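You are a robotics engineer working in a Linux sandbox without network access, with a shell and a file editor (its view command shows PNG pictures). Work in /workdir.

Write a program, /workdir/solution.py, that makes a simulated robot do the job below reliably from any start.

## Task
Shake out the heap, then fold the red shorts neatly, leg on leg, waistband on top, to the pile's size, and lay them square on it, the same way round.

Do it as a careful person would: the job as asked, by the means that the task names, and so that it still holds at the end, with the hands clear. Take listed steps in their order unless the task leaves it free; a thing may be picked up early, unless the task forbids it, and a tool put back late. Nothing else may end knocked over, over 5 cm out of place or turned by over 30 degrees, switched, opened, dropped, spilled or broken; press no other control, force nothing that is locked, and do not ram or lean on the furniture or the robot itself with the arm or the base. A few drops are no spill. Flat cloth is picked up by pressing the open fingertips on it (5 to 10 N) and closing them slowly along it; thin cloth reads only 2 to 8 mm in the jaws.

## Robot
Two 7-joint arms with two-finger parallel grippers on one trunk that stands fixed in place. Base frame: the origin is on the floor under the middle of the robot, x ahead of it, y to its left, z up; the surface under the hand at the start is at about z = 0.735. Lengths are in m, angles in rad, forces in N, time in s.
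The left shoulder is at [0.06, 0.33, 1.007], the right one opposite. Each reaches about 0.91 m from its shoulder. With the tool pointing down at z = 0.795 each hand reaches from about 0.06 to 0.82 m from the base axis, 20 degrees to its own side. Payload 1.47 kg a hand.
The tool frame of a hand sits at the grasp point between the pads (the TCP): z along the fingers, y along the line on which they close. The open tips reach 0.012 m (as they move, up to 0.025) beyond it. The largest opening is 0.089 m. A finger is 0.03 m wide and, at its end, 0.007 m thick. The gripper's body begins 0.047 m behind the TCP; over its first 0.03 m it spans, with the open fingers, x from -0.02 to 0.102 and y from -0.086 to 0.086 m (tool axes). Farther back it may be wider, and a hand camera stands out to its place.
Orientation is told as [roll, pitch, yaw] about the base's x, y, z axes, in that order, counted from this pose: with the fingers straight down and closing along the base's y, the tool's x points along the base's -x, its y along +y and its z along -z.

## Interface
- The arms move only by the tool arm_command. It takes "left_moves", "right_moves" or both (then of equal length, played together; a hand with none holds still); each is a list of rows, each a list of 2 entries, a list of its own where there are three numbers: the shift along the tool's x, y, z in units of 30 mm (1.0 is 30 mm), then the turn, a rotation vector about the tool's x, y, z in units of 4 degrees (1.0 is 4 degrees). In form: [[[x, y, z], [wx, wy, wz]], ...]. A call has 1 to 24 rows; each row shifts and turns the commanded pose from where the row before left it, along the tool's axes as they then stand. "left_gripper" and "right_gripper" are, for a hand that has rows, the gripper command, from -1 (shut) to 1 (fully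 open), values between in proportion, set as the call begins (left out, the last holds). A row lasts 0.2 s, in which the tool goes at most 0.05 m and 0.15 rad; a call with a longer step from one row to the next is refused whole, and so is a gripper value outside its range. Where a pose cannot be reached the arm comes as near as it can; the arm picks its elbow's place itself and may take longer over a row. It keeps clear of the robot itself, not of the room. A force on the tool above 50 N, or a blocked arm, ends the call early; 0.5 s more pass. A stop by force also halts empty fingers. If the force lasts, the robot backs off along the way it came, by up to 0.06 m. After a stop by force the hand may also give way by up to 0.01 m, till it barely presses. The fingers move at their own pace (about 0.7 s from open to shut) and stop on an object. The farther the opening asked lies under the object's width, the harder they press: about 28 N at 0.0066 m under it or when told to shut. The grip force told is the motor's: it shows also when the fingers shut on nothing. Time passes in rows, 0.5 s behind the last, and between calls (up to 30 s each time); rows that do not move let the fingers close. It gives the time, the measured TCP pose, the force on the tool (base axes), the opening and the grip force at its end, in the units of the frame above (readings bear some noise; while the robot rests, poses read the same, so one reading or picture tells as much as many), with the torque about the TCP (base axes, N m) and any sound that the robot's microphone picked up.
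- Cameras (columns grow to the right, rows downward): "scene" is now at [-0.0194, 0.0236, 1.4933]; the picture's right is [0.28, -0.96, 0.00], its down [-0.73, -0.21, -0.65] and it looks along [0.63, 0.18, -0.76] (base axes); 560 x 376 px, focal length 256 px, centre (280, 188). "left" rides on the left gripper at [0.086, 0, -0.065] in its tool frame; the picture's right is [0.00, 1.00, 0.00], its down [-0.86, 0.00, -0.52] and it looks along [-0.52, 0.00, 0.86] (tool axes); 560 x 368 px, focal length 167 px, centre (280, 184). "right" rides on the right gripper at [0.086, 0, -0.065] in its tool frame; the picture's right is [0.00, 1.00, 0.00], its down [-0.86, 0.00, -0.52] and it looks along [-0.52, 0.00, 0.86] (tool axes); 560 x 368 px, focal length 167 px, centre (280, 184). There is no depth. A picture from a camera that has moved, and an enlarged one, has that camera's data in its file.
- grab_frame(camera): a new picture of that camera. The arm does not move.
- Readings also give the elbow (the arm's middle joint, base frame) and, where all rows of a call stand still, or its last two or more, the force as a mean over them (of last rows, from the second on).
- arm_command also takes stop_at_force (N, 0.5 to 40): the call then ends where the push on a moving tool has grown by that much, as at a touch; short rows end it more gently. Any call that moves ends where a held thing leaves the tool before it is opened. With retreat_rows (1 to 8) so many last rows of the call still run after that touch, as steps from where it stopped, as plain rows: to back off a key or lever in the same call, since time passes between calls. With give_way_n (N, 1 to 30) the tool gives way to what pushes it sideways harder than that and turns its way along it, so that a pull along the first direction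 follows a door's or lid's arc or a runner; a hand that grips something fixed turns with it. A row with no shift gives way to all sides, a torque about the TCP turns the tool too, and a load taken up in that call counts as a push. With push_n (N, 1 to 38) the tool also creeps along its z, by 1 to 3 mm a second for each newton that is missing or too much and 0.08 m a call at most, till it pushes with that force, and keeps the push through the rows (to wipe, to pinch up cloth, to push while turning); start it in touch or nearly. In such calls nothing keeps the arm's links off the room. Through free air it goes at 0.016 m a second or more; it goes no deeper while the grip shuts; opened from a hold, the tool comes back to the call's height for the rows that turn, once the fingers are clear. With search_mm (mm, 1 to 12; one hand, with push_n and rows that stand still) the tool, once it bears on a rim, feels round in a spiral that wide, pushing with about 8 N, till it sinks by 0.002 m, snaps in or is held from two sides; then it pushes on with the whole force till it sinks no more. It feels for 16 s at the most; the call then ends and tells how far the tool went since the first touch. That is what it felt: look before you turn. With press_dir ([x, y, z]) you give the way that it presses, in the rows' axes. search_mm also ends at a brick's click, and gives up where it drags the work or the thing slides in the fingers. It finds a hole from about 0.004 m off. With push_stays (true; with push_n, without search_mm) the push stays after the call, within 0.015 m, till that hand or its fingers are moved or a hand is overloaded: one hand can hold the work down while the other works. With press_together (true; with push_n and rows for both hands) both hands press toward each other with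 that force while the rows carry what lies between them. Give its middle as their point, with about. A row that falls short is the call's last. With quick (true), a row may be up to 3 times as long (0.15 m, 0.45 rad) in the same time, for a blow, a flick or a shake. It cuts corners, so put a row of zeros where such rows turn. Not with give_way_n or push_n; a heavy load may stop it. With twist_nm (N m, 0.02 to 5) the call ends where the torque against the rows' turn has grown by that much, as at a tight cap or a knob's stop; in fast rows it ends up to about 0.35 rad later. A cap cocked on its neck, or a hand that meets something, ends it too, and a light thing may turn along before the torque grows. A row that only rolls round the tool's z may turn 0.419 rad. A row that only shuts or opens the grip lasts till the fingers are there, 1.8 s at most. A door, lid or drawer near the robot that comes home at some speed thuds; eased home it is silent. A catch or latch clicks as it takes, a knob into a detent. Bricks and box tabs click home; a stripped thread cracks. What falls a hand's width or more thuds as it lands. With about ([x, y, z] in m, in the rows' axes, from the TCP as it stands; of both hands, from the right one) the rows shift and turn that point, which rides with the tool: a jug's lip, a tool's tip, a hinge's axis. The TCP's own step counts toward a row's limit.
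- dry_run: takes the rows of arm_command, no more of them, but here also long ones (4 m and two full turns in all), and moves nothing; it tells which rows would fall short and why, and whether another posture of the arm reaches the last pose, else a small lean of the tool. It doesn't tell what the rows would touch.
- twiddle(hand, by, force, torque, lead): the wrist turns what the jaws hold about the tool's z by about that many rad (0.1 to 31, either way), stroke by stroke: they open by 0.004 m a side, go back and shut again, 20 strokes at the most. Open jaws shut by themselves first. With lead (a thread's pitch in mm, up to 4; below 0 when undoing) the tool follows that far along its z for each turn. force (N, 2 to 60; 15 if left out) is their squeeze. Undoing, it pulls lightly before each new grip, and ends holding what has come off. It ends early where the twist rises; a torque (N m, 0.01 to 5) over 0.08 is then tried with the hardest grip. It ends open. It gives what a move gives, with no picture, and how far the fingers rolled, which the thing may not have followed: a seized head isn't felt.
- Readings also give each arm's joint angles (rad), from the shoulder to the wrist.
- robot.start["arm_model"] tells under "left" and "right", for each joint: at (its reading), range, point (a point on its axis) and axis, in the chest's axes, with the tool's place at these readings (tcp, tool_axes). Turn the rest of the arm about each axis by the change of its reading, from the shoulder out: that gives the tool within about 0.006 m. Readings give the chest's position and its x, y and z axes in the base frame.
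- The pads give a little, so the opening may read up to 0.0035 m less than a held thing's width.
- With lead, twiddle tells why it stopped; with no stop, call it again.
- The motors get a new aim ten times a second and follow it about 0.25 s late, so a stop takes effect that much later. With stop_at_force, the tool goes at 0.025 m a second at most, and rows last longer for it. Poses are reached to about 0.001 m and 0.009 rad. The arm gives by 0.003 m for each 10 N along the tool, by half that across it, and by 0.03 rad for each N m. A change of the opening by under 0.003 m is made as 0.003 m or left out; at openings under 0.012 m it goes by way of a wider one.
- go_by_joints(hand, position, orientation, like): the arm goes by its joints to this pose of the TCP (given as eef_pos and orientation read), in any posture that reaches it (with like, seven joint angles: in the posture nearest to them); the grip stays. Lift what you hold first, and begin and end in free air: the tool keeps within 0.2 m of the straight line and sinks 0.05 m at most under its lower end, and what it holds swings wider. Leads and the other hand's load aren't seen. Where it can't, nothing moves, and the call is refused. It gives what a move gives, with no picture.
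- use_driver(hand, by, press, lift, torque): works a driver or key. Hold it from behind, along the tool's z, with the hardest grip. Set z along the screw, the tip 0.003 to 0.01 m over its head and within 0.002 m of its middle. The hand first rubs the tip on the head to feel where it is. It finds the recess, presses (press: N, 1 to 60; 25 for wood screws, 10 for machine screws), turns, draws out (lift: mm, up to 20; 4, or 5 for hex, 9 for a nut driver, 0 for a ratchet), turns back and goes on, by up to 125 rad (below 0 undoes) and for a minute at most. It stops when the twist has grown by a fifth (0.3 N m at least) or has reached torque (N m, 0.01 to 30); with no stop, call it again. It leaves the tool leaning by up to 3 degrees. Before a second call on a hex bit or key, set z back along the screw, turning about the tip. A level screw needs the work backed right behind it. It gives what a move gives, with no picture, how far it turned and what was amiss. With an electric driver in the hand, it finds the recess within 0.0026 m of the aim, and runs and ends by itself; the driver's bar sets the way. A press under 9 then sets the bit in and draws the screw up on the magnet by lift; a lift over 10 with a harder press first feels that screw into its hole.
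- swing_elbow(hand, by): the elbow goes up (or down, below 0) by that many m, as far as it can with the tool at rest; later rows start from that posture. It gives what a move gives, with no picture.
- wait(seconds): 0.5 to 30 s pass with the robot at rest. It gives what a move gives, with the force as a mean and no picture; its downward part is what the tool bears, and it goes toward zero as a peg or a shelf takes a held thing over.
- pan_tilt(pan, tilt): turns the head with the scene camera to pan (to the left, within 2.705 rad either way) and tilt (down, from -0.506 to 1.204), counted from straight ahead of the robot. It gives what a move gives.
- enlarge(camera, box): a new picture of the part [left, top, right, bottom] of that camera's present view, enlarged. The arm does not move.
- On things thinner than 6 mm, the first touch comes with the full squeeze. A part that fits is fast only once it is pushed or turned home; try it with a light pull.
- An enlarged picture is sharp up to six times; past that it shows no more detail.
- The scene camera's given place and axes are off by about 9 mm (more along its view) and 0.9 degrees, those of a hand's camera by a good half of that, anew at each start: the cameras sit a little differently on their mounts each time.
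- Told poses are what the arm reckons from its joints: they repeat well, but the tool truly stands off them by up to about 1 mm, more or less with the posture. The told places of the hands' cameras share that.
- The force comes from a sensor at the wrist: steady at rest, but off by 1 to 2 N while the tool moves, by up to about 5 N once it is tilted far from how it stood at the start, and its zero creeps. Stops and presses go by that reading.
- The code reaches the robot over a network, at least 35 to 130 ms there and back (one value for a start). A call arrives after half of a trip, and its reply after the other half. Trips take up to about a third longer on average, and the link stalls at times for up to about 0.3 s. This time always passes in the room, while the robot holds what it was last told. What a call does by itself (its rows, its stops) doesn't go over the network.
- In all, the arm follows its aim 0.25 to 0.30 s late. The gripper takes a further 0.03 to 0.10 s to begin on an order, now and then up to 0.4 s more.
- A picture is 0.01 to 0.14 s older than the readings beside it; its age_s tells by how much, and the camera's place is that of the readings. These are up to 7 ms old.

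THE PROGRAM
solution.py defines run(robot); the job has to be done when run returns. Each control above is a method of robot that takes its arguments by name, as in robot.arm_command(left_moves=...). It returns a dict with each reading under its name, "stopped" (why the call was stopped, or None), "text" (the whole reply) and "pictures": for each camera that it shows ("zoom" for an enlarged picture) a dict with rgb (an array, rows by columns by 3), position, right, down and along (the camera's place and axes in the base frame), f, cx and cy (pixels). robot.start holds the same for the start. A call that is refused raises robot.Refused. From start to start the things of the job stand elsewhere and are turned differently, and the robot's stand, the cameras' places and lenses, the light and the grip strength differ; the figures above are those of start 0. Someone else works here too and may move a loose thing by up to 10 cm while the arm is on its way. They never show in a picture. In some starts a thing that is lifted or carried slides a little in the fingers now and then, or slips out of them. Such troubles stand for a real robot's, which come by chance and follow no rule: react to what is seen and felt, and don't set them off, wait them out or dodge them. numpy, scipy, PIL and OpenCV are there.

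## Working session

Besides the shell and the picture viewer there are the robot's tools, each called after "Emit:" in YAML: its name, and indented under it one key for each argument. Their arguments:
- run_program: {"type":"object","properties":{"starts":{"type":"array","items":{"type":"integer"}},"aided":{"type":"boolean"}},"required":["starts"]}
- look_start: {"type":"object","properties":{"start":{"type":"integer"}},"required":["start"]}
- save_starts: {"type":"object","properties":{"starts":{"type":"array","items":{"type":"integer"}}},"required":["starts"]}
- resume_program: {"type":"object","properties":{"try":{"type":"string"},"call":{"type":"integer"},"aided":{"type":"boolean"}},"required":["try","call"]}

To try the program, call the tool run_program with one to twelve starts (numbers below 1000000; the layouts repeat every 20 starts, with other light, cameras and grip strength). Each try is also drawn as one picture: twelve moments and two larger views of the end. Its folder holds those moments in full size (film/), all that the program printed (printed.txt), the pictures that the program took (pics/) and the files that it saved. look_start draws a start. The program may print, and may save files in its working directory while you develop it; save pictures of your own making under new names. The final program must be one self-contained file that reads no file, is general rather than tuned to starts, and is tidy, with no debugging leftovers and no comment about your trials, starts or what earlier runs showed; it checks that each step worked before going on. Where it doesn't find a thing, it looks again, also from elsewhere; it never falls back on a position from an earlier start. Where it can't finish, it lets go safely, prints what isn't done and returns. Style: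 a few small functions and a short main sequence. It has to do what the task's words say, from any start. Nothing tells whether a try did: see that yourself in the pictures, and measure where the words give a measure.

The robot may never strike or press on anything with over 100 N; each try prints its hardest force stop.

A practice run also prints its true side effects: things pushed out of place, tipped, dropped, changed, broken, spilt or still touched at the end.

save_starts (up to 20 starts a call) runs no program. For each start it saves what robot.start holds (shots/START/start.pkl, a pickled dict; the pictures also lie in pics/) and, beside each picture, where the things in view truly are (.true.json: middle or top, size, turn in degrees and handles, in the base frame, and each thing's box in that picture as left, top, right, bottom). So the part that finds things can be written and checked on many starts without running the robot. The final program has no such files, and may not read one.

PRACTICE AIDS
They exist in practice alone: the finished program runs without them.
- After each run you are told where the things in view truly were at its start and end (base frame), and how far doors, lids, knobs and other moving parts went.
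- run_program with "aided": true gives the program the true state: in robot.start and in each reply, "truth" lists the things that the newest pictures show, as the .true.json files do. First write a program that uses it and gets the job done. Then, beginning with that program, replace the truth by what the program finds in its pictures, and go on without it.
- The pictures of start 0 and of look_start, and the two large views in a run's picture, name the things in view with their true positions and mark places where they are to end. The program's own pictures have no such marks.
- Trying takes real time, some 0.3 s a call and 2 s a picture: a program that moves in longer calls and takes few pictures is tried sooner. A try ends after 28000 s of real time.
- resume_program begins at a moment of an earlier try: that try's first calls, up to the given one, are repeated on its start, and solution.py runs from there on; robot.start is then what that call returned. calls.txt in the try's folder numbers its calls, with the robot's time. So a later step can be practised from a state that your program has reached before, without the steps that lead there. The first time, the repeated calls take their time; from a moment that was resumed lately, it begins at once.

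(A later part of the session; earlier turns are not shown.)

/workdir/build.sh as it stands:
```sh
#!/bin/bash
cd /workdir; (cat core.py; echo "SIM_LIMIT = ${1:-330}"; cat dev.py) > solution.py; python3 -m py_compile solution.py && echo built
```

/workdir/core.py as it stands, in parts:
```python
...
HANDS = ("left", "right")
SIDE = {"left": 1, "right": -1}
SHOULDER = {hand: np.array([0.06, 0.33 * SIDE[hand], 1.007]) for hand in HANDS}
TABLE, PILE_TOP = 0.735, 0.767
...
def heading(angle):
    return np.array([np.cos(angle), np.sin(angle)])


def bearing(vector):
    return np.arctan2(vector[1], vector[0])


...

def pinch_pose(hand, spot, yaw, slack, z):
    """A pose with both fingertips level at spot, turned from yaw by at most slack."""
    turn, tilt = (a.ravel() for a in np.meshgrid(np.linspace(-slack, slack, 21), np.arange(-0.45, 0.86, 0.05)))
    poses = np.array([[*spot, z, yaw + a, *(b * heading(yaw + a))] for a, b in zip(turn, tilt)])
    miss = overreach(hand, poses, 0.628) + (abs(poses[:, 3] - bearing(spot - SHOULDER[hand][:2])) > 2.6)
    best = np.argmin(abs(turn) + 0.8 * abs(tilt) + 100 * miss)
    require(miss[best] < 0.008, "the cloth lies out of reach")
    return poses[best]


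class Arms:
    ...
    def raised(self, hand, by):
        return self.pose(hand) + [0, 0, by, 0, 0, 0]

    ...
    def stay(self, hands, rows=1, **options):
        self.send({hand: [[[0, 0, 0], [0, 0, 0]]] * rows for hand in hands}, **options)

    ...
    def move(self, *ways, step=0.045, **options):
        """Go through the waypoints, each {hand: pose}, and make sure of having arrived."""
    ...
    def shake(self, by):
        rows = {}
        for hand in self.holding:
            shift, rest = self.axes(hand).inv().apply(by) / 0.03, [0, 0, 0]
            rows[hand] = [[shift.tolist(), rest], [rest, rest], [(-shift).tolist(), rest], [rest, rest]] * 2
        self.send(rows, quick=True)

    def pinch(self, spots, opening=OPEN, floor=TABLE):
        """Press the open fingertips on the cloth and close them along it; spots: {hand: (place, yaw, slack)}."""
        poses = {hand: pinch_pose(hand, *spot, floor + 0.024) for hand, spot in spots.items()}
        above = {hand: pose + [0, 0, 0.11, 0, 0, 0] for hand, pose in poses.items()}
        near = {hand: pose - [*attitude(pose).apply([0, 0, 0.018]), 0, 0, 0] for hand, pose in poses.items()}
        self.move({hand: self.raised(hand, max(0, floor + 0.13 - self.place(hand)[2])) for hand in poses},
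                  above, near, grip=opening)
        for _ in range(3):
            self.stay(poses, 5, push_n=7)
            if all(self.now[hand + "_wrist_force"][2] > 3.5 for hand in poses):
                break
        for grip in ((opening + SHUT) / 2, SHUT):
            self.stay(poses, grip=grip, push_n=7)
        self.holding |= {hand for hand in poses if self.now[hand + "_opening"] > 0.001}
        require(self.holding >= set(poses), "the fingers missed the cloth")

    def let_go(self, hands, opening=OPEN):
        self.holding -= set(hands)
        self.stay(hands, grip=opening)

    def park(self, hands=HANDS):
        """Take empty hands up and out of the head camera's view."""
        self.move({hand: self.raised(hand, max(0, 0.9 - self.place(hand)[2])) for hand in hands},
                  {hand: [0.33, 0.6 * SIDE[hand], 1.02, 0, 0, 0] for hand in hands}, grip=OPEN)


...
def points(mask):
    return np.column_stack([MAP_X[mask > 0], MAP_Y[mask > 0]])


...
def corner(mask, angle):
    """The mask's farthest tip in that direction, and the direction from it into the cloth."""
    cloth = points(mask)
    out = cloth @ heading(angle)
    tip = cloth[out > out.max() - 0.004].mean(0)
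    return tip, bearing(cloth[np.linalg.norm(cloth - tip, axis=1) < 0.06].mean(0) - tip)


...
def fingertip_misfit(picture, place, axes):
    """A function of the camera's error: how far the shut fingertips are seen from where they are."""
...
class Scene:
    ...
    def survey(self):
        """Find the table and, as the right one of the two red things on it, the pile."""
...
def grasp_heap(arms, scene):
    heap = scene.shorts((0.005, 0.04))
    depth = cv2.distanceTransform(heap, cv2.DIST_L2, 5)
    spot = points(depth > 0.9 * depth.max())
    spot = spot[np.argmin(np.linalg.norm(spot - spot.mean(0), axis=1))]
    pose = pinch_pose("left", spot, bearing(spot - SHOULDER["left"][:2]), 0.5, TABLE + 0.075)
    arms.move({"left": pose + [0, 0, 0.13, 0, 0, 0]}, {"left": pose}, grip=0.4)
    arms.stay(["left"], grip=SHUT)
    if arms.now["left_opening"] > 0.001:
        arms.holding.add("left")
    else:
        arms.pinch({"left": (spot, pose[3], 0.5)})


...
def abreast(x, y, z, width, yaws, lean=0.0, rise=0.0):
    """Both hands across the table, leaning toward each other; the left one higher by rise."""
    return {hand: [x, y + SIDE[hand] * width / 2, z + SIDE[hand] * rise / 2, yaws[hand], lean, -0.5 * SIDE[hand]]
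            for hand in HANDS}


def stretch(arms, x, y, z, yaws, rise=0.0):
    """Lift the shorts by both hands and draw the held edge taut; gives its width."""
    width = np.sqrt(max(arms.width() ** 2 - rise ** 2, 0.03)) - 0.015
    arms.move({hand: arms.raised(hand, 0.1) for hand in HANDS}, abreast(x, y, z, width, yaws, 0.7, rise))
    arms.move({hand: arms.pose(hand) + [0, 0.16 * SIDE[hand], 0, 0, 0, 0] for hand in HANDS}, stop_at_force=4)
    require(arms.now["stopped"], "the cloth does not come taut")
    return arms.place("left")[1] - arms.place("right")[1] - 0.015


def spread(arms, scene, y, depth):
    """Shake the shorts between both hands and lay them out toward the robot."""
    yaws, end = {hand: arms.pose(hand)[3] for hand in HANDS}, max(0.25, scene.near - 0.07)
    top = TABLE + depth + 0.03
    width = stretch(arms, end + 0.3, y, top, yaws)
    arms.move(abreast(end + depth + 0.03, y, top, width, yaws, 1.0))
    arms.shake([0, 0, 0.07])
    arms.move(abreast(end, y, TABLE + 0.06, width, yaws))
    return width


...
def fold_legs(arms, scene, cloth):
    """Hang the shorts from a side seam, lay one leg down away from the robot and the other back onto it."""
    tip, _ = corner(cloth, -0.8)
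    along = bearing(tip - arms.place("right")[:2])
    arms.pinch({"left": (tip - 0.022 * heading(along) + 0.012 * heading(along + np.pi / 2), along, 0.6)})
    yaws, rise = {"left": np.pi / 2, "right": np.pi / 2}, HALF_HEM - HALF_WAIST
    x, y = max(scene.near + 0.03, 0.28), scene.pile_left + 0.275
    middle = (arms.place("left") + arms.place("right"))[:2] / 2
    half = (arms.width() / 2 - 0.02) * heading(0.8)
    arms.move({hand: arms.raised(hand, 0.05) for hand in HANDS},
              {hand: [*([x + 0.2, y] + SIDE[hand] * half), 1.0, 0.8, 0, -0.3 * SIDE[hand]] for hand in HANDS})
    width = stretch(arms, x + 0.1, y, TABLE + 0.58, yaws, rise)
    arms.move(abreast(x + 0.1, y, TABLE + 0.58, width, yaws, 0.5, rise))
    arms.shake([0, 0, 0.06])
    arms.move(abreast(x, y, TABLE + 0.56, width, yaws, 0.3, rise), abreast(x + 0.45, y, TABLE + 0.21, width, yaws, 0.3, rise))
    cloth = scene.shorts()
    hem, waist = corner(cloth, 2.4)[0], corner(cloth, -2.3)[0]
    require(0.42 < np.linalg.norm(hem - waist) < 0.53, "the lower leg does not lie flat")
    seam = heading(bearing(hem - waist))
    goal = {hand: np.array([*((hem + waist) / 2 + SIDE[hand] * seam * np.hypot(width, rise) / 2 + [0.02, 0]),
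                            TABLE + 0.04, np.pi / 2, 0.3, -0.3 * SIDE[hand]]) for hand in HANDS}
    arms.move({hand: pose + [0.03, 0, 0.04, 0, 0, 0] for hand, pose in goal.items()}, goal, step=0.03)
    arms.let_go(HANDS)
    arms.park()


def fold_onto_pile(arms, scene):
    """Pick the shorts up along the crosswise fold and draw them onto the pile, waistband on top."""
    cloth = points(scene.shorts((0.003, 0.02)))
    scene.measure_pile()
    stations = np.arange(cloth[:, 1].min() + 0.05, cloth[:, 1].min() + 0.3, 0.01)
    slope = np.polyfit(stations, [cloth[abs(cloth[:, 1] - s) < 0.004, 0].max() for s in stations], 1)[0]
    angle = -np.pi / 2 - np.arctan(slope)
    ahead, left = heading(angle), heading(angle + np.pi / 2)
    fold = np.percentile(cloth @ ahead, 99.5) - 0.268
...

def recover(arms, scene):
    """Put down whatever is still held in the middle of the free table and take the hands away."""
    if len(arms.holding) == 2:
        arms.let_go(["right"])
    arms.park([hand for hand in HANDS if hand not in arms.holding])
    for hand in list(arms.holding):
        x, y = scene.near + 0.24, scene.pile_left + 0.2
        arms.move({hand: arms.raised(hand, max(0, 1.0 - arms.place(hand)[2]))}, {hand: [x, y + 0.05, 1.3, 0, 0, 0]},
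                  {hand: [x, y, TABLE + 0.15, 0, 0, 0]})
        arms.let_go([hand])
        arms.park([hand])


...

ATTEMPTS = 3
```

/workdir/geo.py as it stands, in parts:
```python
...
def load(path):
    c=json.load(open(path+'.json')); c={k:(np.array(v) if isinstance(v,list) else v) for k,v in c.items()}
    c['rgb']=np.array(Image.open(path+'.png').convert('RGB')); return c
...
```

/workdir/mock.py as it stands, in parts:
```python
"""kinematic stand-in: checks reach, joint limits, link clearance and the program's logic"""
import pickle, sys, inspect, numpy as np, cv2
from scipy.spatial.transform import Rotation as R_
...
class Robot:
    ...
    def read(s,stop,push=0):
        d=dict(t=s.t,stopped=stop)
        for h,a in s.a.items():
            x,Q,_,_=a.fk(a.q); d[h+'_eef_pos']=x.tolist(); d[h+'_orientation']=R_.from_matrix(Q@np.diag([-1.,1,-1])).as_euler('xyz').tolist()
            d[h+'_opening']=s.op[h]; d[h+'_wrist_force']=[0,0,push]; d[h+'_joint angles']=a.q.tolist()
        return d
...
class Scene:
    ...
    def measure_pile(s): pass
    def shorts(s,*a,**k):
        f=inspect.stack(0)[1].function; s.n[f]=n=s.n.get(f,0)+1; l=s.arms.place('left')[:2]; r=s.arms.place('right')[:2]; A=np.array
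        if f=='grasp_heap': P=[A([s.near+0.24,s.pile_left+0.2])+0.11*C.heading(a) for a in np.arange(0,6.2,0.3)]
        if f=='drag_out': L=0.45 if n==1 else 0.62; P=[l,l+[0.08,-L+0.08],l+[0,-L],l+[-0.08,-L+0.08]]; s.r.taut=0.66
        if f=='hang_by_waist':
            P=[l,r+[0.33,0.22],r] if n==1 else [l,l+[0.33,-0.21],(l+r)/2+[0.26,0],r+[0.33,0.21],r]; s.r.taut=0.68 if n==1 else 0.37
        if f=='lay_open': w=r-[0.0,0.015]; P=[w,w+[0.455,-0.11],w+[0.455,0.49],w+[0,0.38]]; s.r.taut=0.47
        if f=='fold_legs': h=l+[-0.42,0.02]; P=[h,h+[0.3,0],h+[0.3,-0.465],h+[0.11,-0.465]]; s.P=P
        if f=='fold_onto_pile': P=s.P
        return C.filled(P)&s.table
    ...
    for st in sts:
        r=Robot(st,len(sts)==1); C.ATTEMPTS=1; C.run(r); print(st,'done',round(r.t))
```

```bash
cd /workdir && python3 - <<'E'
s=open('core.py').read()
a=s.index('def fold_onto_pile'); b=s.index('def recover')
s=s[:a]+'''def folded_piece(scene):
    """The shorts folded leg on leg: their points, and the direction along their folded edge to the waistband."""
    cloth = points(scene.shorts((0.003, 0.02)))
    stations = np.arange(cloth[:, 1].min() + 0.05, cloth[:, 1].min() + 0.3, 0.01)
    slope = np.polyfit(stations, [cloth[abs(cloth[:, 1] - s) < 0.004, 0].max() for s in stations], 1)[0]
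    return cloth, -np.pi / 2 - np.arctan(slope)


def fold_by_waistband(arms, scene):
    cloth, angle = folded_piece(scene)
    scene.measure_pile()
    ahead, left = heading(angle), heading(angle + np.pi / 2)
    inset = np.percentile(cloth @ left, 99.5) - (cloth @ left).mean()
    spot = (np.percentile(cloth @ ahead, 99.5) - 0.015) * ahead + (cloth @ left).mean() * left
    arms.pinch({"right": (spot, angle + np.pi / 2, 0.1)}, floor=TABLE + 0.008)
    final = scene.pile_angle

    def over(along, height, lean=0.0):
        place = scene.pile_corner - (0.006 + inset) * heading(final + np.pi / 2) + along * heading(final)
        return {"right": [*place, PILE_TOP + height, final + np.pi / 2, *(lean * heading(final))]}

    arms.move({"right": arms.raised("right", 0.25) + [0, 0.08, 0, 0, 0, 0]}, {"right": arms.raised("right", 0.52)}, over(0.22, 0.5), step=0.04)
    arms.stay(["right"], 6)
    arms.move(over(0.22, 0.46), over(-0.08, 0.22), over(0.2, 0.09), over(0.245, 0.045), step=0.03)
    arms.let_go(["right"])
    arms.park()
    scene.measure_pile()


def fold_onto_pile(arms, scene):
    """Pick the shorts up along the crosswise fold and draw them onto the pile, waistband on top."""
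    if VARIANT:
        return fold_by_waistband(arms, scene)
    cloth, angle = folded_piece(scene)
    scene.measure_pile()
    ahead, left = heading(angle), heading(angle + np.pi / 2)
    fold = np.percentile(cloth @ ahead, 99.5) - 0.268
    edge = cloth[abs(cloth @ ahead - fold) < 0.01] @ left
    ends = {"left": edge.max() - 0.018, "right": edge.min() + 0.024}
    arms.pinch({hand: (fold * ahead + ends[hand] * left, angle + np.pi / 2, 0.1, {"left": -0.2, "right": 0.55}[hand]) for hand in HANDS}, floor=TABLE + 0.008)
    width = arms.width()

    def line(middle, z, direction, lean, inward):
        across = heading(direction + np.pi / 2)
        return {hand: [*(middle + SIDE[hand] * width / 2 * across), z, direction + np.pi / 2,
                       *(lean * heading(direction) - inward[hand == "right"] * SIDE[hand] * across)] for hand in HANDS}

    start = (arms.place("left") + arms.place("right"))[:2] / 2
    final = scene.pile_angle
    goal = scene.pile_corner - (0.024 + width / 2) * heading(final + np.pi / 2) + 0.02 * heading(final)
    ways = [line(start, TABLE + 0.1, angle, 0, (0.2, 0.55))]
    over = goal + 0.25 * heading(final)
    for k in (0.25, 0.5, 0.75, 1):
        ways.append(line(start + (over - start) * k ** 2, min(TABLE + 0.1 + 0.4 * k, PILE_TOP + 0.29), angle + (final - angle) * min(1, 1.6 * k), 0.8 * k, (0.2 + 0.5 * k, 0.55 - 0.55 * k)))
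    arms.move(*ways, step=0.035)
    arms.stay(HANDS, 4)
    arms.move(line(goal + 0.03 * heading(final), PILE_TOP + 0.07, final, 0.45, (0.6, 0)), line(goal, PILE_TOP + 0.04, final, 0.45, (0.6, 0)), step=0.025)
    arms.let_go(HANDS, -0.3)
    arms.move(line(goal - 0.04 * heading(final), PILE_TOP + 0.09, final, 0.3, (0.5, 0)))
    arms.park()
    scene.measure_pile()


'''+s[b:]
s=s.replace('def pinch_pose(hand, spot, yaw, slack, z):','def pinch_pose(hand, z, spot, yaw, slack, lean=0.0):')
s=s.replace('0.8 * abs(tilt) + 100','0.8 * abs(tilt - lean) + 100')
s=s.replace('pinch_pose(hand, *spot, floor + 0.024)','pinch_pose(hand, floor + 0.024, *spot)')
s=s.replace('pinch_pose("left", spot, bearing(spot - SHOULDER["left"][:2]), 0.5, TABLE + 0.075)','pinch_pose("left", TABLE + 0.075, spot, bearing(spot - SHOULDER["left"][:2]), 0.5)')
s=s.replace('ATTEMPTS = 3','ATTEMPTS = 3\nVARIANT = 0')
open('core.py','w').write(s)
s=open('mock.py').read()
s=s.replace("h=l+[-0.42,0.02]","h=l+[-0.44,0.02]").replace("if f=='fold_onto_pile'","if f=='folded_piece'").replace("C.ATTEMPTS=1;","C.ATTEMPTS=1; C.VARIANT=int(os.environ.get('V',0));").replace("import pickle,","import os, pickle,")
open('mock.py','w').write(s)
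E
(python3 mock.py 2>&1 | grep -v '/stay' | cut -c1-300 > m0.txt &  V=1 python3 mock.py 2>&1 | grep -E 'waistband|done|Start' | cut -c1-300 > m1.txt; wait); cat m0.txt; cat m1.txt
```

```text
0 BAD 158.2 fold_onto_pile/pinch {'err': 0.0, 'arm': 0.01, 'body': 0.146, 'low': 0.068, 'wall': 0.207, 'dq': 0.202} l[0.66, 0.24, 0.78, 0.0, -0.2, 0.0] q[0.1, 0.8, 0.0, 1.3, 0.0, 1.2, 0.1] r[0.43, 0.24, 0.78, 0.0, 0.55, -0.0] q[1.2, 0.8, -0.1, 1.5, -0.7, 0.7, 1.6]
0 BAD 166.8 fold_onto_pile {'err': 0.0, 'arm': 0.023, 'body': 0.146, 'low': 0.095, 'wall': 0.207, 'dq': 0.131} l[0.64, 0.17, 1.04, 1.56, 0.48, -0.48] q[0.1, 0.1, 0.0, 2.0, 0.7, 0.6, 1.3] r[0.64, -0.05, 1.04, 1.56, 0.49, 0.23] q[0.5, 0.2, -0.0, 1.8, -0.0, 0.6, -1.1]
0 done 181
1 BAD 158.8 fold_onto_pile/pinch {'err': 0.0, 'arm': 0.027, 'body': 0.102, 'low': 0.068, 'wall': 0.207, 'dq': 0.214} l[0.6, 0.22, 0.78, 0.0, -0.2, 0.0] q[0.2, 0.6, 0.0, 1.7, 0.0, 1.0, 0.2] r[0.37, 0.22, 0.78, 0.0, 0.55, -0.0] q[1.3, 0.7, -0.1, 1.7, -0.8, 0.7, 1.8]
1 done 182
2 BAD 136.2 fold_legs/shake {'err': 0.157, 'arm': 0.277, 'body': 0.191, 'low': 0.409, 'wall': 0.383, 'dq': 0.899} l[0.38, 0.51, 1.37, 1.57, 0.5, -0.5] q[-2.5, 0.4, 2.0, 1.1, 0.4, 1.9, 1.3] r[0.38, 0.06, 1.26, 1.57, 0.5, 0.5] q[0.9, -0.3, 0.0, 1.8, -0.1, 0.9, -0.6]
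2 BAD 154.8 fold_onto_pile/pinch {'err': 0.0, 'arm': -0.009, 'body': 0.05, 'low': 0.1, 'wall': 0.181, 'dq': 0.308} l[0.57, 0.33, 0.82, 0.0, -0.2, 0.0] q[-0.0, 0.5, 0.0, 1.8, -0.0, 1.0, -0.0] r[0.35, 0.33, 0.81, -0.0, 0.55, -0.0] q[1.3, 1.0, -0.1, 1.1, -0.6, 1.0, 1.6]
2 BAD 155.6 fold_onto_pile/pinch {'err': 0.0, 'arm': 0.021, 'body': 0.046, 'low': 0.068, 'wall': 0.18, 'dq': 0.066} l[0.58, 0.33, 0.78, 0.0, -0.2, 0.0] q[-0.0, 0.5, 0.0, 1.8, -0.0, 1.0, -0.0] r[0.35, 0.33, 0.78, -0.0, 0.55, -0.0] q[1.4, 1.0, -0.1, 1.1, -0.6, 0.9, 1.6]
2 BAD 164.2 fold_onto_pile {'err': 0.0, 'arm': -0.003, 'body': 0.047, 'low': 0.095, 'wall': 0.18, 'dq': 0.109} l[0.52, 0.26, 1.05, 1.48, 0.46, -0.53] q[-0.1, -0.3, 0.0, 2.3, 0.8, 0.8, 1.0] r[0.5, 0.04, 1.05, 1.48, 0.52, 0.17] q[0.8, -0.0, -0.0, 2.0, -0.4, 0.7, -0.5]
2 BAD 179.4 fold_onto_pile/park {'err': 0.097, 'arm': 0.093, 'body': 0.131, 'low': 0.181, 'wall': 0.42, 'dq': 0.338} l[0.33, 0.53, 1.01, 0.19, 0.03, -0.03] q[1.4, -1.0, -1.1, 2.0, 2.3, -1.6, -2.6] r[0.33, -0.56, 1.01, 0.19, -0.03, -0.02] q[-0.6, -0.4, -0.0, 2.3, -0.1, 1.2, -0.8]
2 BAD 180.4 fold_onto_pile/park {'err': 0.012, 'arm': 0.536, 'body': 0.246, 'low': 0.307, 'wall': 0.417, 'dq': 0.257} l[0.34, 0.6, 1.02, 0.02, 0.02, -0.0] q[1.4, -0.9, -1.3, 1.8, 2.2, -1.6, -3.0] r[0.33, -0.6, 1.02, -0.0, -0.0, -0.0] q[-0.7, -0.3, -0.0, 2.2, -0.0, 1.2, -0.8]
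2 done 180
3 done 182
4 BAD 174.8 fold_onto_pile {'err': 0.113, 'arm': 0.124, 'body': 0.294, 'low': 0.149, 'wall': 0.124, 'dq': 0.442} l[0.68, -0.32, 0.92, 1.31, 0.63, -0.84] q[0.8, 1.5, 0.3, 0.2, -0.0, 0.3, 2.0] r[0.73, -0.54, 1.06, 1.41, 0.79, -0.13] q[-0.3, 0.3, 0.0, 1.8, 0.3, 0.3, -2.0]
Starting over: an arm did not get through
4 BAD 185.6 recover {'err': 1.011, 'arm': 0.27, 'body': 0.166, 'low': -0.206, 'wall': 0.214, 'dq': 2.33} l[0.53, -0.04, 1.26, 0.16, 0.33, -0.31] q[0.6, 0.2, 0.0, 1.1, 0.0, 1.4, 0.8]
4 done 194
5 done 185
6 BAD 105.4 lay_open/spread/shake {'err': 0.009, 'arm': 0.328, 'body': 0.473, 'low': 0.344, 'wall': 0.2, 'dq': 0.402} l[0.76, 0.55, 1.23, 1.84, 1.0, -0.5] q[-0.6, 0.5, 0.1, 1.1, 1.0, 1.0, 1.0] r[0.76, 0.18, 1.23, -1.74, 1.3, 0.74] q[0.8, 0.9, -0.4, 0.8, -0.3, -0.1, 2.9]
6 BAD 136.6 fold_legs/shake {'err': 0.162, 'arm': 0.299, 'body': 0.256, 'low': 0.392, 'wall': 0.419, 'dq': 1.217} l[0.5, 0.48, 1.28, 1.53, 0.18, -0.63] q[-0.7, 0.8, 0.6, -0.0, 0.4, 2.4, 1.5] r[0.46, 0.07, 1.26, 1.57, 0.5, 0.5] q[0.8, -0.2, -0.0, 1.7, 0.0, 0.9, -0.8]
6 BAD 141.0 fold_legs {'err': 0.66, 'arm': 0.332, 'body': 0.202, 'low': -0.052, 'wall': 0.144, 'dq': 0.398} l[0.65, 0.42, 0.84, 1.63, -0.27, -0.81] q[-0.4, 1.6, 0.2, -0.0, 0.6, 2.1, 1.4] r[0.81, 0.07, 0.89, 1.57, 0.69, 0.65] q[0.3, 1.1, 0.3, 1.1, 0.5, 0.1, -1.7]
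Starting over: an arm did not get through
6 BAD 152.2 recover {'err': 0.197, 'arm': 0.538, 'body': 0.269, 'low': -0.008, 'wall': 0.22, 'dq': 0.168} l[0.59, 0.3, 1.12, 0.43, -0.27, -0.22] q[-0.1, 1.0, 0.0, -0.0, 0.3, 2.4, 0.6]
Traceback (most recent call last):
  File "/workdir/core.py", line 543, in run
    fold_legs(arms, scene, lay_open(arms, scene))
    ~~~~~~~~~^^^^^^^^^^^^^^^^^^^^^^^^^^^^^^^^^^^^
  File "/workdir/core.py", line 447, in fold_legs
    arms.move(abreast(x, y, TABLE + 0.56, width, yaws, 0.3, rise), abreast(x + 0.45, y, TABLE + 0.21, width, yaws, 0.3, rise))
    ~~~~~~~~~^^^^^^^^^^^^^^^^^^^^^^^^^^^^^^^^^^^^^^^^^^^^^^^^^^^^^^^^^^^^^^^^^^^^^^^^^^^^^^^^^^^^^^^^^^^^^^^^^^^^^^^^^^^^^^^^^
  File "/workdir/core.py", line 142, in move
    require(all(np.linalg.norm(self.place(hand) - poses[-1][:3]) < 0.03 for hand, poses in part.items()),
    ~~~~~~~^^^^^^^^^^^^^^^^^^^^^^^^^^^^^^^^^^^^^^^^^^^^^^^^^^^^^^^^^^^^^^^^^^^^^^^^^^^^^^^^^^^^^^^^^^^^^^
  File "/workdir/core.py", line 23, in require
    raise Setback(otherwise)
core.Setback: an arm did not get through

During handling of the above exception, another exception occurred:

Traceback (most recent call last):
  File "/workdir/mock.py", line 93, in <module>
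    r=Robot(st,len(sts)==1); C.ATTEMPTS=1; C.VARIANT=int(os.environ.get('V',0)); C.run(r); print(st,'done',round(r.t))
                                                                                 ~~~~~^^^
  File "/workdir/core.py", line 548, in run
    recover(arms, scene)
    ~~~~~~~^^^^^^^^^^^^^
  File "/workdir/core.py", line 529, in recover
    arms.move({hand: arms.raised(hand, max(0, 1.0 - arms.place(hand)[2]))}, {hand: [x, y + 0.05, 1.3, 0, 0, 0]},
    ~~~~~~~~~^^^^^^^^^^^^^^^^^^^^^^^^^^^^^^^^^^^^^^^^^^^^^^^^^^^^^^^^^^^^^^^^^^^^^^^^^^^^^^^^^^^^^^^^^^^^^^^^^^^
  File "/workdir/core.py", line 142, in move
    require(all(np.linalg.norm(self.place(hand) - poses[-1][:3]) < 0.03 for hand, poses in part.items()),
    ~~~~~~~^^^^^^^^^^^^^^^^^^^^^^^^^^^^^^^^^^^^^^^^^^^^^^^^^^^^^^^^^^^^^^^^^^^^^^^^^^^^^^^^^^^^^^^^^^^^^^
  File "/workdir/core.py", line 23, in require
    raise Setback(otherwise)
core.Setback: an arm did not get through
0 done 186
1 done 184
2 done 181
3 done 183
4 done 188
5 done 188
Starting over: an arm did not get through
    r=Robot(st,len(sts)==1); C.ATTEMPTS=1; C.VARIANT=int(os.environ.get('V',0)); C.run(r); print(st,'done',round(r.t))
```

```bash
cd /workdir && python3 - <<'E'
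s=open('core.py').read()
s=s.replace('''    arms.move(abreast(end + depth + 0.03, y, top, width, yaws, 1.0))
    arms.shake([0, 0, 0.07])
    arms.move(abreast(end, y, TABLE + 0.06, width, yaws))
''','''    arms.move(abreast(end + 0.3, y, top + 0.04, width, yaws, 0.9))
    arms.shake([0, 0, -0.07])
    arms.move(abreast(end + depth + 0.03, y, top, width, yaws, 1.0), abreast(end, y, TABLE + 0.06, width, yaws))
''').replace('stretch(arms, end + 0.3, y, top, yaws)','stretch(arms, end + 0.3, y, top + 0.04, yaws)').replace('width, yaws, 0.7, rise))\n    arms.move({hand: arms.pose','width, yaws, 0.9, rise))\n    arms.move({hand: arms.pose')
s=s.replace('''    arms.move(abreast(x + 0.1, y, TABLE + 0.58, width, yaws, 0.5, rise))
    arms.shake([0, 0, 0.06])
    arms.move(abreast(x, y, TABLE + 0.56, width, yaws, 0.3, rise),''','''    arms.move(abreast(x + 0.1, y, TABLE + 0.58, width, yaws, 0.9, rise))
    arms.shake([0, 0, -0.06])
    arms.move(abreast(x, y, TABLE + 0.56, width, yaws, 0.4, rise),''')
s=s.replace('''    over = goal + 0.25 * heading(final)
''','''    over = goal + 0.25 * heading(final)
    out = over + width / 2 * heading(final + np.pi / 2) - SHOULDER["left"][:2]
    over -= max(0, np.linalg.norm(out) - 0.875) * heading(bearing(out))
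''')
s=s.replace('{"left": -0.2, "right": 0.55}','{"left": -0.3, "right": 0.6}').replace('(0.2, 0.55))]','(0.3, 0.6))]').replace('(0.2 + 0.5 * k, 0.55 - 0.55 * k)','(0.3 + 0.4 * k, 0.6 - 0.6 * k)')
open('core.py','w').write(s)
E
(python3 mock.py 2>&1 | grep -v '/stay' | cut -c1-260 > m0.txt &  V=1 python3 mock.py 2>&1 | grep -E 'waistband|Start' | cut -c1-260 > m1.txt; wait); head -70 m0.txt; cat m1.txt
```

```text
0 BAD 160.0 fold_onto_pile/pinch {'err': 0.0, 'arm': -0.015, 'body': 0.136, 'low': 0.066, 'wall': 0.2, 'dq': 0.216} l[0.66, 0.24, 0.78, 0.0, -0.3, 0.0] q[0.1, 0.9, 0.0, 1.1, 0.0, 1.4, 0.1] r[0.43, 0.24, 0.78, 0.0, 0.6, -0.0] q[1.2, 0.8, -0.1, 1.5, -0.8, 0.7, 1
0 BAD 168.6 fold_onto_pile {'err': 0.0, 'arm': -0.001, 'body': 0.136, 'low': 0.093, 'wall': 0.2, 'dq': 0.125} l[0.63, 0.21, 1.04, 1.46, 0.37, -0.55] q[0.0, 0.1, 0.0, 1.9, 0.7, 0.8, 1.1] r[0.61, -0.01, 1.04, 1.46, 0.46, 0.24] q[0.5, 0.2, -0.0, 1.8, -0.0, 0.6, -
0 done 183
1 BAD 160.6 fold_onto_pile/pinch {'err': 0.0, 'arm': 0.012, 'body': 0.093, 'low': 0.066, 'wall': 0.2, 'dq': 0.225} l[0.6, 0.22, 0.78, 0.0, -0.3, 0.0] q[0.2, 0.7, 0.0, 1.5, 0.1, 1.2, 0.2] r[0.37, 0.22, 0.78, 0.0, 0.6, -0.0] q[1.3, 0.7, -0.1, 1.7, -0.8, 0.7, 1.9
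1 BAD 169.2 fold_onto_pile {'err': 0.0, 'arm': 0.022, 'body': 0.093, 'low': 0.093, 'wall': 0.2, 'dq': 0.137} l[0.58, 0.18, 1.04, 1.45, 0.39, -0.56] q[0.1, -0.1, 0.0, 2.1, 0.7, 0.7, 1.1] r[0.55, -0.05, 1.04, 1.45, 0.49, 0.21] q[0.6, -0.1, -0.0, 2.1, -0.1, 0.6, 
1 done 184
2 BAD 158.2 fold_onto_pile/pinch {'err': 0.0, 'arm': -0.026, 'body': 0.039, 'low': 0.098, 'wall': 0.174, 'dq': 0.3} l[0.58, 0.33, 0.82, 0.0, -0.3, 0.0] q[-0.0, 0.6, 0.0, 1.7, -0.0, 1.2, -0.0] r[0.35, 0.33, 0.81, -0.0, 0.6, -0.0] q[1.4, 1.0, -0.1, 1.1, -0.6, 1.
2 BAD 159.0 fold_onto_pile/pinch {'err': 0.0, 'arm': 0.01, 'body': 0.035, 'low': 0.066, 'wall': 0.172, 'dq': 0.062} l[0.58, 0.33, 0.78, 0.0, -0.3, 0.0] q[-0.0, 0.6, 0.0, 1.7, -0.0, 1.1, -0.0] r[0.35, 0.33, 0.78, -0.0, 0.6, -0.0] q[1.4, 1.0, -0.1, 1.1, -0.6, 0.
2 BAD 167.6 fold_onto_pile {'err': 0.0, 'arm': -0.017, 'body': 0.035, 'low': 0.093, 'wall': 0.172, 'dq': 0.114} l[0.52, 0.26, 1.05, 1.48, 0.45, -0.57] q[-0.1, -0.3, 0.0, 2.3, 0.8, 0.9, 0.9] r[0.5, 0.03, 1.05, 1.48, 0.53, 0.19] q[0.8, -0.0, -0.0, 2.0, -0.4, 0.6
2 BAD 182.8 fold_onto_pile/park {'err': 0.097, 'arm': 0.095, 'body': 0.131, 'low': 0.181, 'wall': 0.42, 'dq': 0.338} l[0.33, 0.53, 1.01, 0.19, 0.03, -0.03] q[1.4, -1.0, -1.1, 2.0, 2.3, -1.6, -2.6] r[0.33, -0.56, 1.01, 0.19, -0.03, -0.02] q[-0.6, -0.4, -0.0, 2.
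2 BAD 183.8 fold_onto_pile/park {'err': 0.012, 'arm': 0.536, 'body': 0.246, 'low': 0.307, 'wall': 0.417, 'dq': 0.257} l[0.34, 0.6, 1.02, 0.02, 0.02, -0.0] q[1.4, -0.9, -1.3, 1.8, 2.2, -1.6, -3.0] r[0.33, -0.6, 1.02, -0.0, -0.0, -0.0] q[-0.7, -0.3, -0.0, 2.2, -
2 done 184
3 BAD 161.6 fold_onto_pile/pinch {'err': 0.0, 'arm': 0.02, 'body': 0.129, 'low': 0.066, 'wall': 0.2, 'dq': 0.246} l[0.63, 0.19, 0.78, 0.0, -0.3, 0.0] q[0.2, 0.8, 0.0, 1.3, 0.1, 1.3, 0.2] r[0.4, 0.19, 0.78, 0.0, 0.6, -0.0] q[1.2, 0.6, -0.1, 1.8, -0.9, 0.6, 1.9]
3 done 184
4 done 189
5 done 187
6 BAD 158.2 fold_onto_pile/pinch {'err': 0.0, 'arm': -0.032, 'body': 0.126, 'low': 0.129, 'wall': 0.203, 'dq': 0.348} l[0.65, 0.34, 0.85, 0.0, -0.3, 0.0] q[-0.0, 0.8, 0.0, 1.2, -0.0, 1.5, -0.0] r[0.44, 0.34, 0.85, 0.08, 0.6, 0.05] q[1.2, 1.1, -0.1, 0.9, -0.6, 
6 BAD 159.2 fold_onto_pile/pinch {'err': 0.0, 'arm': 0.001, 'body': 0.115, 'low': 0.066, 'wall': 0.2, 'dq': 0.061} l[0.66, 0.34, 0.78, 0.0, -0.3, 0.0] q[-0.0, 0.9, 0.0, 1.2, -0.0, 1.3, -0.0] r[0.43, 0.34, 0.78, 0.08, 0.6, 0.05] q[1.2, 1.1, -0.1, 1.0, -0.6, 0.9
6 BAD 167.8 fold_onto_pile {'err': 0.0, 'arm': -0.015, 'body': 0.105, 'low': 0.093, 'wall': 0.2, 'dq': 0.164} l[0.59, 0.34, 1.04, 1.48, 0.35, -0.53] q[-0.2, 0.0, 0.0, 2.0, 0.7, 1.0, 0.9] r[0.57, 0.11, 1.04, 1.48, 0.43, 0.26] q[0.7, 0.3, 0.0, 1.6, -0.1, 0.7, -0
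6 done 184
7 done 188
8 BAD 158.8 fold_onto_pile/pinch {'err': 0.0, 'arm': -0.021, 'body': 0.069, 'low': 0.098, 'wall': 0.201, 'dq': 0.305} l[0.61, 0.33, 0.82, 0.0, -0.3, 0.0] q[-0.0, 0.7, 0.0, 1.5, -0.0, 1.3, 0.0] r[0.38, 0.33, 0.81, -0.0, 0.6, -0.0] q[1.3, 1.0, -0.1, 1.1, -0.6, 1
8 BAD 159.6 fold_onto_pile/pinch {'err': 0.0, 'arm': 0.02, 'body': 0.065, 'low': 0.066, 'wall': 0.2, 'dq': 0.059} l[0.61, 0.33, 0.78, 0.0, -0.3, 0.0] q[0.0, 0.7, 0.0, 1.5, -0.0, 1.2, 0.0] r[0.38, 0.33, 0.78, -0.0, 0.6, -0.0] q[1.3, 1.1, -0.1, 1.1, -0.6, 0.9, 1
8 BAD 168.2 fold_onto_pile {'err': 0.0, 'arm': -0.01, 'body': 0.065, 'low': 0.093, 'wall': 0.2, 'dq': 0.117} l[0.6, 0.25, 1.05, 1.48, 0.45, -0.57] q[-0.1, -0.1, 0.0, 2.1, 0.8, 0.8, 1.0] r[0.58, 0.03, 1.05, 1.48, 0.53, 0.19] q[0.7, 0.1, -0.0, 1.8, -0.3, 0.6, -0
8 BAD 177.6 fold_onto_pile {'err': 0.0, 'arm': 0.116, 'body': 0.168, 'low': 0.086, 'wall': 0.412, 'dq': 1.036} l[0.43, -0.04, 0.86, 1.64, 0.33, -0.48] q[0.6, 0.2, 0.3, 2.4, 1.0, -0.0, 1.5] r[0.44, -0.27, 0.86, 1.64, 0.18, 0.02] q[0.2, -0.2, -0.0, 2.7, -0.0, 0.
8 done 183
9 BAD 161.4 fold_onto_pile/pinch {'err': 0.0, 'arm': 0.014, 'body': 0.122, 'low': 0.066, 'wall': 0.2, 'dq': 0.215} l[0.63, 0.2, 0.78, 0.0, -0.3, 0.0] q[0.2, 0.8, 0.0, 1.3, 0.1, 1.3, 0.2] r[0.4, 0.2, 0.78, 0.0, 0.6, -0.0] q[1.2, 0.7, -0.1, 1.7, -0.9, 0.6, 1.8]
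9 BAD 170.0 fold_onto_pile {'err': 0.0, 'arm': 0.025, 'body': 0.122, 'low': 0.093, 'wall': 0.2, 'dq': 0.123} l[0.58, 0.12, 1.05, 1.38, 0.39, -0.61] q[0.2, -0.1, 0.0, 2.1, 0.8, 0.7, 1.1] r[0.54, -0.1, 1.05, 1.38, 0.54, 0.14] q[0.5, -0.2, -0.1, 2.2, -0.2, 0.6, -
9 done 185
10 BAD 163.8 fold_onto_pile/pinch {'err': 0.0, 'arm': 0.017, 'body': 0.17, 'low': 0.066, 'wall': 0.2, 'dq': 0.231} l[0.66, 0.17, 0.78, 0.0, -0.3, -0.0] q[0.2, 1.0, 0.0, 0.9, 0.1, 1.4, 0.2] r[0.44, 0.17, 0.78, 0.0, 0.6, -0.0] q[1.1, 0.6, -0.1, 1.8, -0.9, 0.6, 1
10 BAD 172.4 fold_onto_pile {'err': 0.0, 'arm': 0.018, 'body': 0.172, 'low': 0.093, 'wall': 0.2, 'dq': 0.129} l[0.67, 0.07, 1.05, 1.35, 0.4, -0.65] q[0.2, 0.3, 0.1, 1.7, 0.8, 0.7, 1.2] r[0.62, -0.15, 1.05, 1.35, 0.57, 0.09] q[0.4, -0.0, -0.1, 2.0, -0.2, 0.5, -
10 done 186
11 BAD 161.6 fold_onto_pile/pinch {'err': 0.0, 'arm': 0.019, 'body': 0.116, 'low': 0.066, 'wall': 0.2, 'dq': 0.218} l[0.62, 0.2, 0.78, 0.0, -0.3, 0.0] q[0.2, 0.8, 0.0, 1.4, 0.1, 1.3, 0.2] r[0.39, 0.2, 0.78, 0.0, 0.6, -0.0] q[1.2, 0.7, -0.1, 1.8, -0.9, 0.6, 1.9
11 BAD 170.2 fold_onto_pile {'err': 0.0, 'arm': 0.03, 'body': 0.116, 'low': 0.093, 'wall': 0.2, 'dq': 0.121} l[0.66, 0.02, 1.06, 1.2, 0.35, -0.78] q[0.3, 0.3, 0.1, 1.7, 0.9, 0.7, 1.0] r[0.58, -0.2, 1.06, 1.2, 0.61, -0.07] q[0.4, -0.2, -0.1, 2.2, -0.5, 0.6, -0.
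11 done 184
12 BAD 176.4 fold_onto_pile {'err': 0.005, 'arm': 0.125, 'body': 0.293, 'low': 0.285, 'wall': 0.175, 'dq': 0.38} l[0.67, -0.19, 1.06, 1.92, 0.99, -0.38] q[1.2, 0.7, -0.6, 1.4, -0.2, 0.1, 3.0] r[0.75, -0.41, 1.06, 1.92, 0.75, 0.27] q[-0.2, 0.3, 0.0, 1.7, 0.7, 0
12 BAD 181.4 fold_onto_pile {'err': 0.008, 'arm': 0.122, 'body': 0.163, 'low': 0.055, 'wall': 0.191, 'dq': 0.346} l[0.44, -0.28, 0.81, 1.92, 0.63, -0.41] q[1.6, 0.9, -0.6, 1.7, 0.2, 0.0, 3.0] r[0.52, -0.49, 0.81, 1.89, 0.42, 0.15] q[-0.9, 0.2, 0.5, 2.4, 0.8, 0
12 done 189
13 BAD 162.0 fold_onto_pile/pinch {'err': 0.0, 'arm': 0.026, 'body': 0.131, 'low': 0.066, 'wall': 0.2, 'dq': 0.225} l[0.62, 0.18, 0.78, 0.0, -0.3, 0.0] q[0.2, 0.8, 0.0, 1.3, 0.1, 1.3, 0.2] r[0.39, 0.18, 0.78, 0.0, 0.6, -0.0] q[1.2, 0.6, -0.1, 1.8, -0.9, 0.6, 1
13 BAD 173.8 fold_onto_pile {'err': 0.077, 'arm': 0.125, 'body': 0.261, 'low': 0.285, 'wall': 0.207, 'dq': 0.996} l[0.63, -0.16, 1.06, 1.94, 1.0, -0.37] q[1.4, 0.6, -0.9, 1.7, -0.2, 0.0, 3.0] r[0.71, -0.37, 1.06, 1.94, 0.75, 0.29] q[-0.1, 0.2, -0.0, 1.9, 0.8, 
13 BAD 178.8 fold_onto_pile {'err': 0.054, 'arm': 0.122, 'body': 0.145, 'low': 0.055, 'wall': 0.223, 'dq': 0.358} l[0.4, -0.25, 0.81, 1.94, 0.64, -0.4] q[1.8, 0.9, -0.7, 1.9, 0.3, -0.0, 3.0] r[0.48, -0.46, 0.81, 1.76, 0.42, 0.16] q[-0.8, 0.1, 0.5, 2.5, 1.0, 0.
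13 done 187
14 done 188
15 BAD 161.8 fold_onto_pile/pinch {'err': 0.0, 'arm': 0.024, 'body': 0.113, 'low': 0.066, 'wall': 0.2, 'dq': 0.224} l[0.61, 0.19, 0.78, 0.0, -0.3, 0.0] q[0.2, 0.8, 0.0, 1.4, 0.1, 1.2, 0.2] r[0.38, 0.19, 0.78, 0.0, 0.6, -0.0] q[1.2, 0.6, -0.1, 1.8, -0.9, 0.6, 1
15 done 184
16 BAD 158.0 fold_onto_pile/pinch {'err': 0.0, 'arm': -0.02, 'body': 0.082, 'low': 0.098, 'wall': 0.201, 'dq': 0.268} l[0.62, 0.31, 0.82, 0.0, -0.3, 0.0] q[0.0, 0.7, 0.0, 1.4, 0.0, 1.3, 0.0] r[0.39, 0.31, 0.81, -0.0, 0.6, -0.0] q[1.3, 0.9, -0.1, 1.2, -0.6, 0.9
16 BAD 158.8 fold_onto_pile/pinch {'err': 0.0, 'arm': 0.022, 'body': 0.078, 'low': 0.066, 'wall': 0.2, 'dq': 0.058} l[0.62, 0.31, 0.78, 0.0, -0.3, 0.0] q[0.0, 0.8, 0.0, 1.5, 0.0, 1.2, 0.0] r[0.39, 0.31, 0.78, -0.0, 0.6, -0.0] q[1.3, 1.0, -0.1, 1.2, -0.6, 0.9, 
16 BAD 167.4 fold_onto_pile {'err': 0.0, 'arm': -0.008, 'body': 0.078, 'low': 0.093, 'wall': 0.2, 'dq': 0.109} l[0.6, 0.23, 1.05, 1.38, 0.39, -0.61] q[-0.1, -0.0, 0.0, 2.0, 0.8, 0.9, 0.9] r[0.56, 0.01, 1.05, 1.38, 0.54, 0.14] q[0.7, 0.1, -0.0, 1.9, -0.3, 0.6, 
16 BAD 176.8 fold_onto_pile {'err': 0.0, 'arm': 0.113, 'body': 0.167, 'low': 0.086, 'wall': 0.461, 'dq': 0.79} l[0.4, -0.03, 0.86, 1.54, 0.28, -0.51] q[0.7, 0.1, 0.2, 2.4, 1.2, 0.1, 1.2] r[0.4, -0.26, 0.86, 1.54, 0.03, -0.07] q[0.2, -0.3, 0.0, 2.7, -0.1, 0.7, 
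16 done 182
17 BAD 160.0 fold_onto_pile/pinch {'err': 0.0, 'arm': -0.014, 'body': 0.137, 'low': 0.066, 'wall': 0.2, 'dq': 0.215} l[0.66, 0.23, 0.78, 0.0, -0.3, 0.0] q[0.1, 0.9, 0.0, 1.1, 0.0, 1.4, 0.1] r[0.43, 0.23, 0.78, 0.0, 0.6, -0.0] q[1.2, 0.8, -0.1, 1.6, -0.8, 0.7, 
17 BAD 168.6 fold_onto_pile {'err': 0.0, 'arm': 0.0, 'body': 0.137, 'low': 0.093, 'wall': 0.2, 'dq': 0.133} l[0.61, 0.21, 1.04, 1.53, 0.41, -0.52] q[0.0, -0.0, 0.0, 2.0, 0.7, 0.8, 1.2] r[0.6, -0.01, 1.04, 1.53, 0.44, 0.27] q[0.5, 0.2, -0.0, 1.8, 0.0, 0.6, -1.0
17 done 184
18 done 185
19 BAD 161.6 fold_onto_pile/pinch {'err': 0.0, 'arm': 0.013, 'body': 0.102, 'low': 0.066, 'wall': 0.2, 'dq': 0.248} l[0.61, 0.22, 0.78, 0.0, -0.3, 0.0] q[0.2, 0.8, 0.0, 1.4, 0.1, 1.2, 0.2] r[0.38, 0.22, 0.78, 0.0, 0.6, -0.0] q[1.3, 0.7, -0.1, 1.7, -0.8, 0.7, 1
19 BAD 170.2 fold_onto_pile {'err': 0.0, 'arm': 0.023, 'body': 0.102, 'low': 0.093, 'wall': 0.2, 'dq': 0.133} l[0.61, 0.14, 1.05, 1.45, 0.43, -0.59] q[0.2, 0.0, 0.1, 2.0, 0.8, 0.7, 1.1] r[0.59, -0.08, 1.05, 1.45, 0.53, 0.17] q[0.5, -0.0, -0.1, 2.1, -0.1, 0.6, 
19 done 184
```

```bash
cd /workdir && python3 - <<'E'
s=open('core.py').read()
s=s.replace('{"left": -0.3, "right": 0.6}','{"left": 0.1, "right": 0.6}').replace('(0.3, 0.6))]','(0.0, 0.6))]').replace('(0.3 + 0.4 * k, 0.6 - 0.6 * k)','(0.7 * k, 0.6 - 0.6 * k)')
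s=s.replace('    if VARIANT:\n','    if scene.pile_left > -0.15 or scene.pile_angle > 0.25:\n')
open('core.py','w').write(s)
E
python3 mock.py 2>&1 | grep -v '/stay' | grep -v done | cut -c1-260
cat > t_vis.py <<'E'
import core as C, pickle, glob, numpy as np, geo, json
from scipy.spatial.transform import Rotation
from scipy.optimize import least_squares
for st in (0,1,4,7,12):
    mis=[C.fingertip_misfit(z,p,Rotation.from_matrix(R)) for z,p,R,t in pickle.load(open(f'runs/005_start{st}/calib.pkl','rb'))]
    e=least_squares(lambda error: np.concatenate([error[:3]/0.006,error[3:]/0.01]+[f(error)/0.0015 for f in mis]),np.zeros(6),loss='soft_l1').x
    pic=geo.load(sorted(glob.glob(f'runs/005_start{st}/pics/*scene.png'))[2][:-4])
    class R:
        def grab_frame(s,camera): return dict(pictures=dict(scene=pic))
        def enlarge(s,camera,box): print(box); return dict(pictures=dict(zoom=pic))
    s=C.Scene.__new__(C.Scene); s.robot=R(); s.error=e; s.camera=pic; s.survey()
    P=[t for t in json.load(open(f'shots/{st}/pics/000_scene.true.json'))['things'] if 'folded' in t['name']][0]
    A=np.radians(P['yaw']+90); d=s.pile_corner-P['centre'][:2]
    m=s.shorts((0.005,0.04))
    print(st,(e*1000).round(),round(s.near,3),round(s.left,3),round(s.pile_left,3),round(np.degrees(s.pile_angle-A),1),round(d@C.heading(A),3),round(d@C.heading(A+np.pi/2),3),C.points(m).mean(0),m.sum()*C.CELL**2,C.corner(m,0))
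E
python3 t_vis.py
```

```text
4 BAD 183.4 fold_onto_pile {'err': 0.0, 'arm': 0.109, 'body': 0.167, 'low': 0.086, 'wall': 0.364, 'dq': 0.76} l[0.48, -0.27, 0.86, 1.41, 0.22, -0.54] q[0.9, 0.7, 0.1, 1.6, 0.3, 0.3, 2.1] r[0.44, -0.49, 0.86, 1.41, 0.3, -0.05] q[-0.4, -0.1, -0.0, 2.7, 0.2, 0.3,
[308, 137, 437, 223]
[78, 116, 355, 260]
0 [ 5. -0. -5. 10.  5. 20.] 0.338 0.708 -0.093 0.1 -0.133 0.16 [0.5782756 0.1571253] 0.0369875 (array([0.6734375, 0.22625  ]), np.float64(-3.0041017702533788))
[311, 154, 436, 242]
[111, 127, 358, 270]
1 [ 0.  1.  1. -2. -5. 17.] 0.29 0.61 -0.11 -0.8 -0.13 0.162 [0.52517164 0.06326167] 0.0364125 (array([ 0.62575, -0.005  ]), np.float64(2.860985133359793))
[350, 145, 500, 245]
[110, 123, 416, 283]
4 [  8.  -1.  -4.  12.  -4. -22.] 0.29 0.56 -0.255 -0.5 -0.131 0.161 [0.5245126  0.00505406] 0.034975 (array([0.61576923, 0.01394231]), np.float64(3.1250149586953597))
[333, 173, 470, 273]
[125, 145, 389, 295]
7 [-5. -5.  3. -3.  9.  2.] 0.195 0.562 -0.225 0.2 -0.134 0.16 [0.42316513 0.00332116] 0.03465 (array([ 0.51833333, -0.04125   ]), np.float64(3.000686278413771))
[335, 147, 498, 256]
[84, 118, 395, 285]
12 [-7.  8.  3. 16.  7.  1.] 0.29 0.61 -0.178 -0.3 -0.133 0.16 [0.52571379 0.0638962 ] 0.03585625 (array([0.62289474, 0.02578947]), np.float64(3.077068900889504))
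```

```bash
cd /workdir && ./build.sh 280
```

```text
built
```

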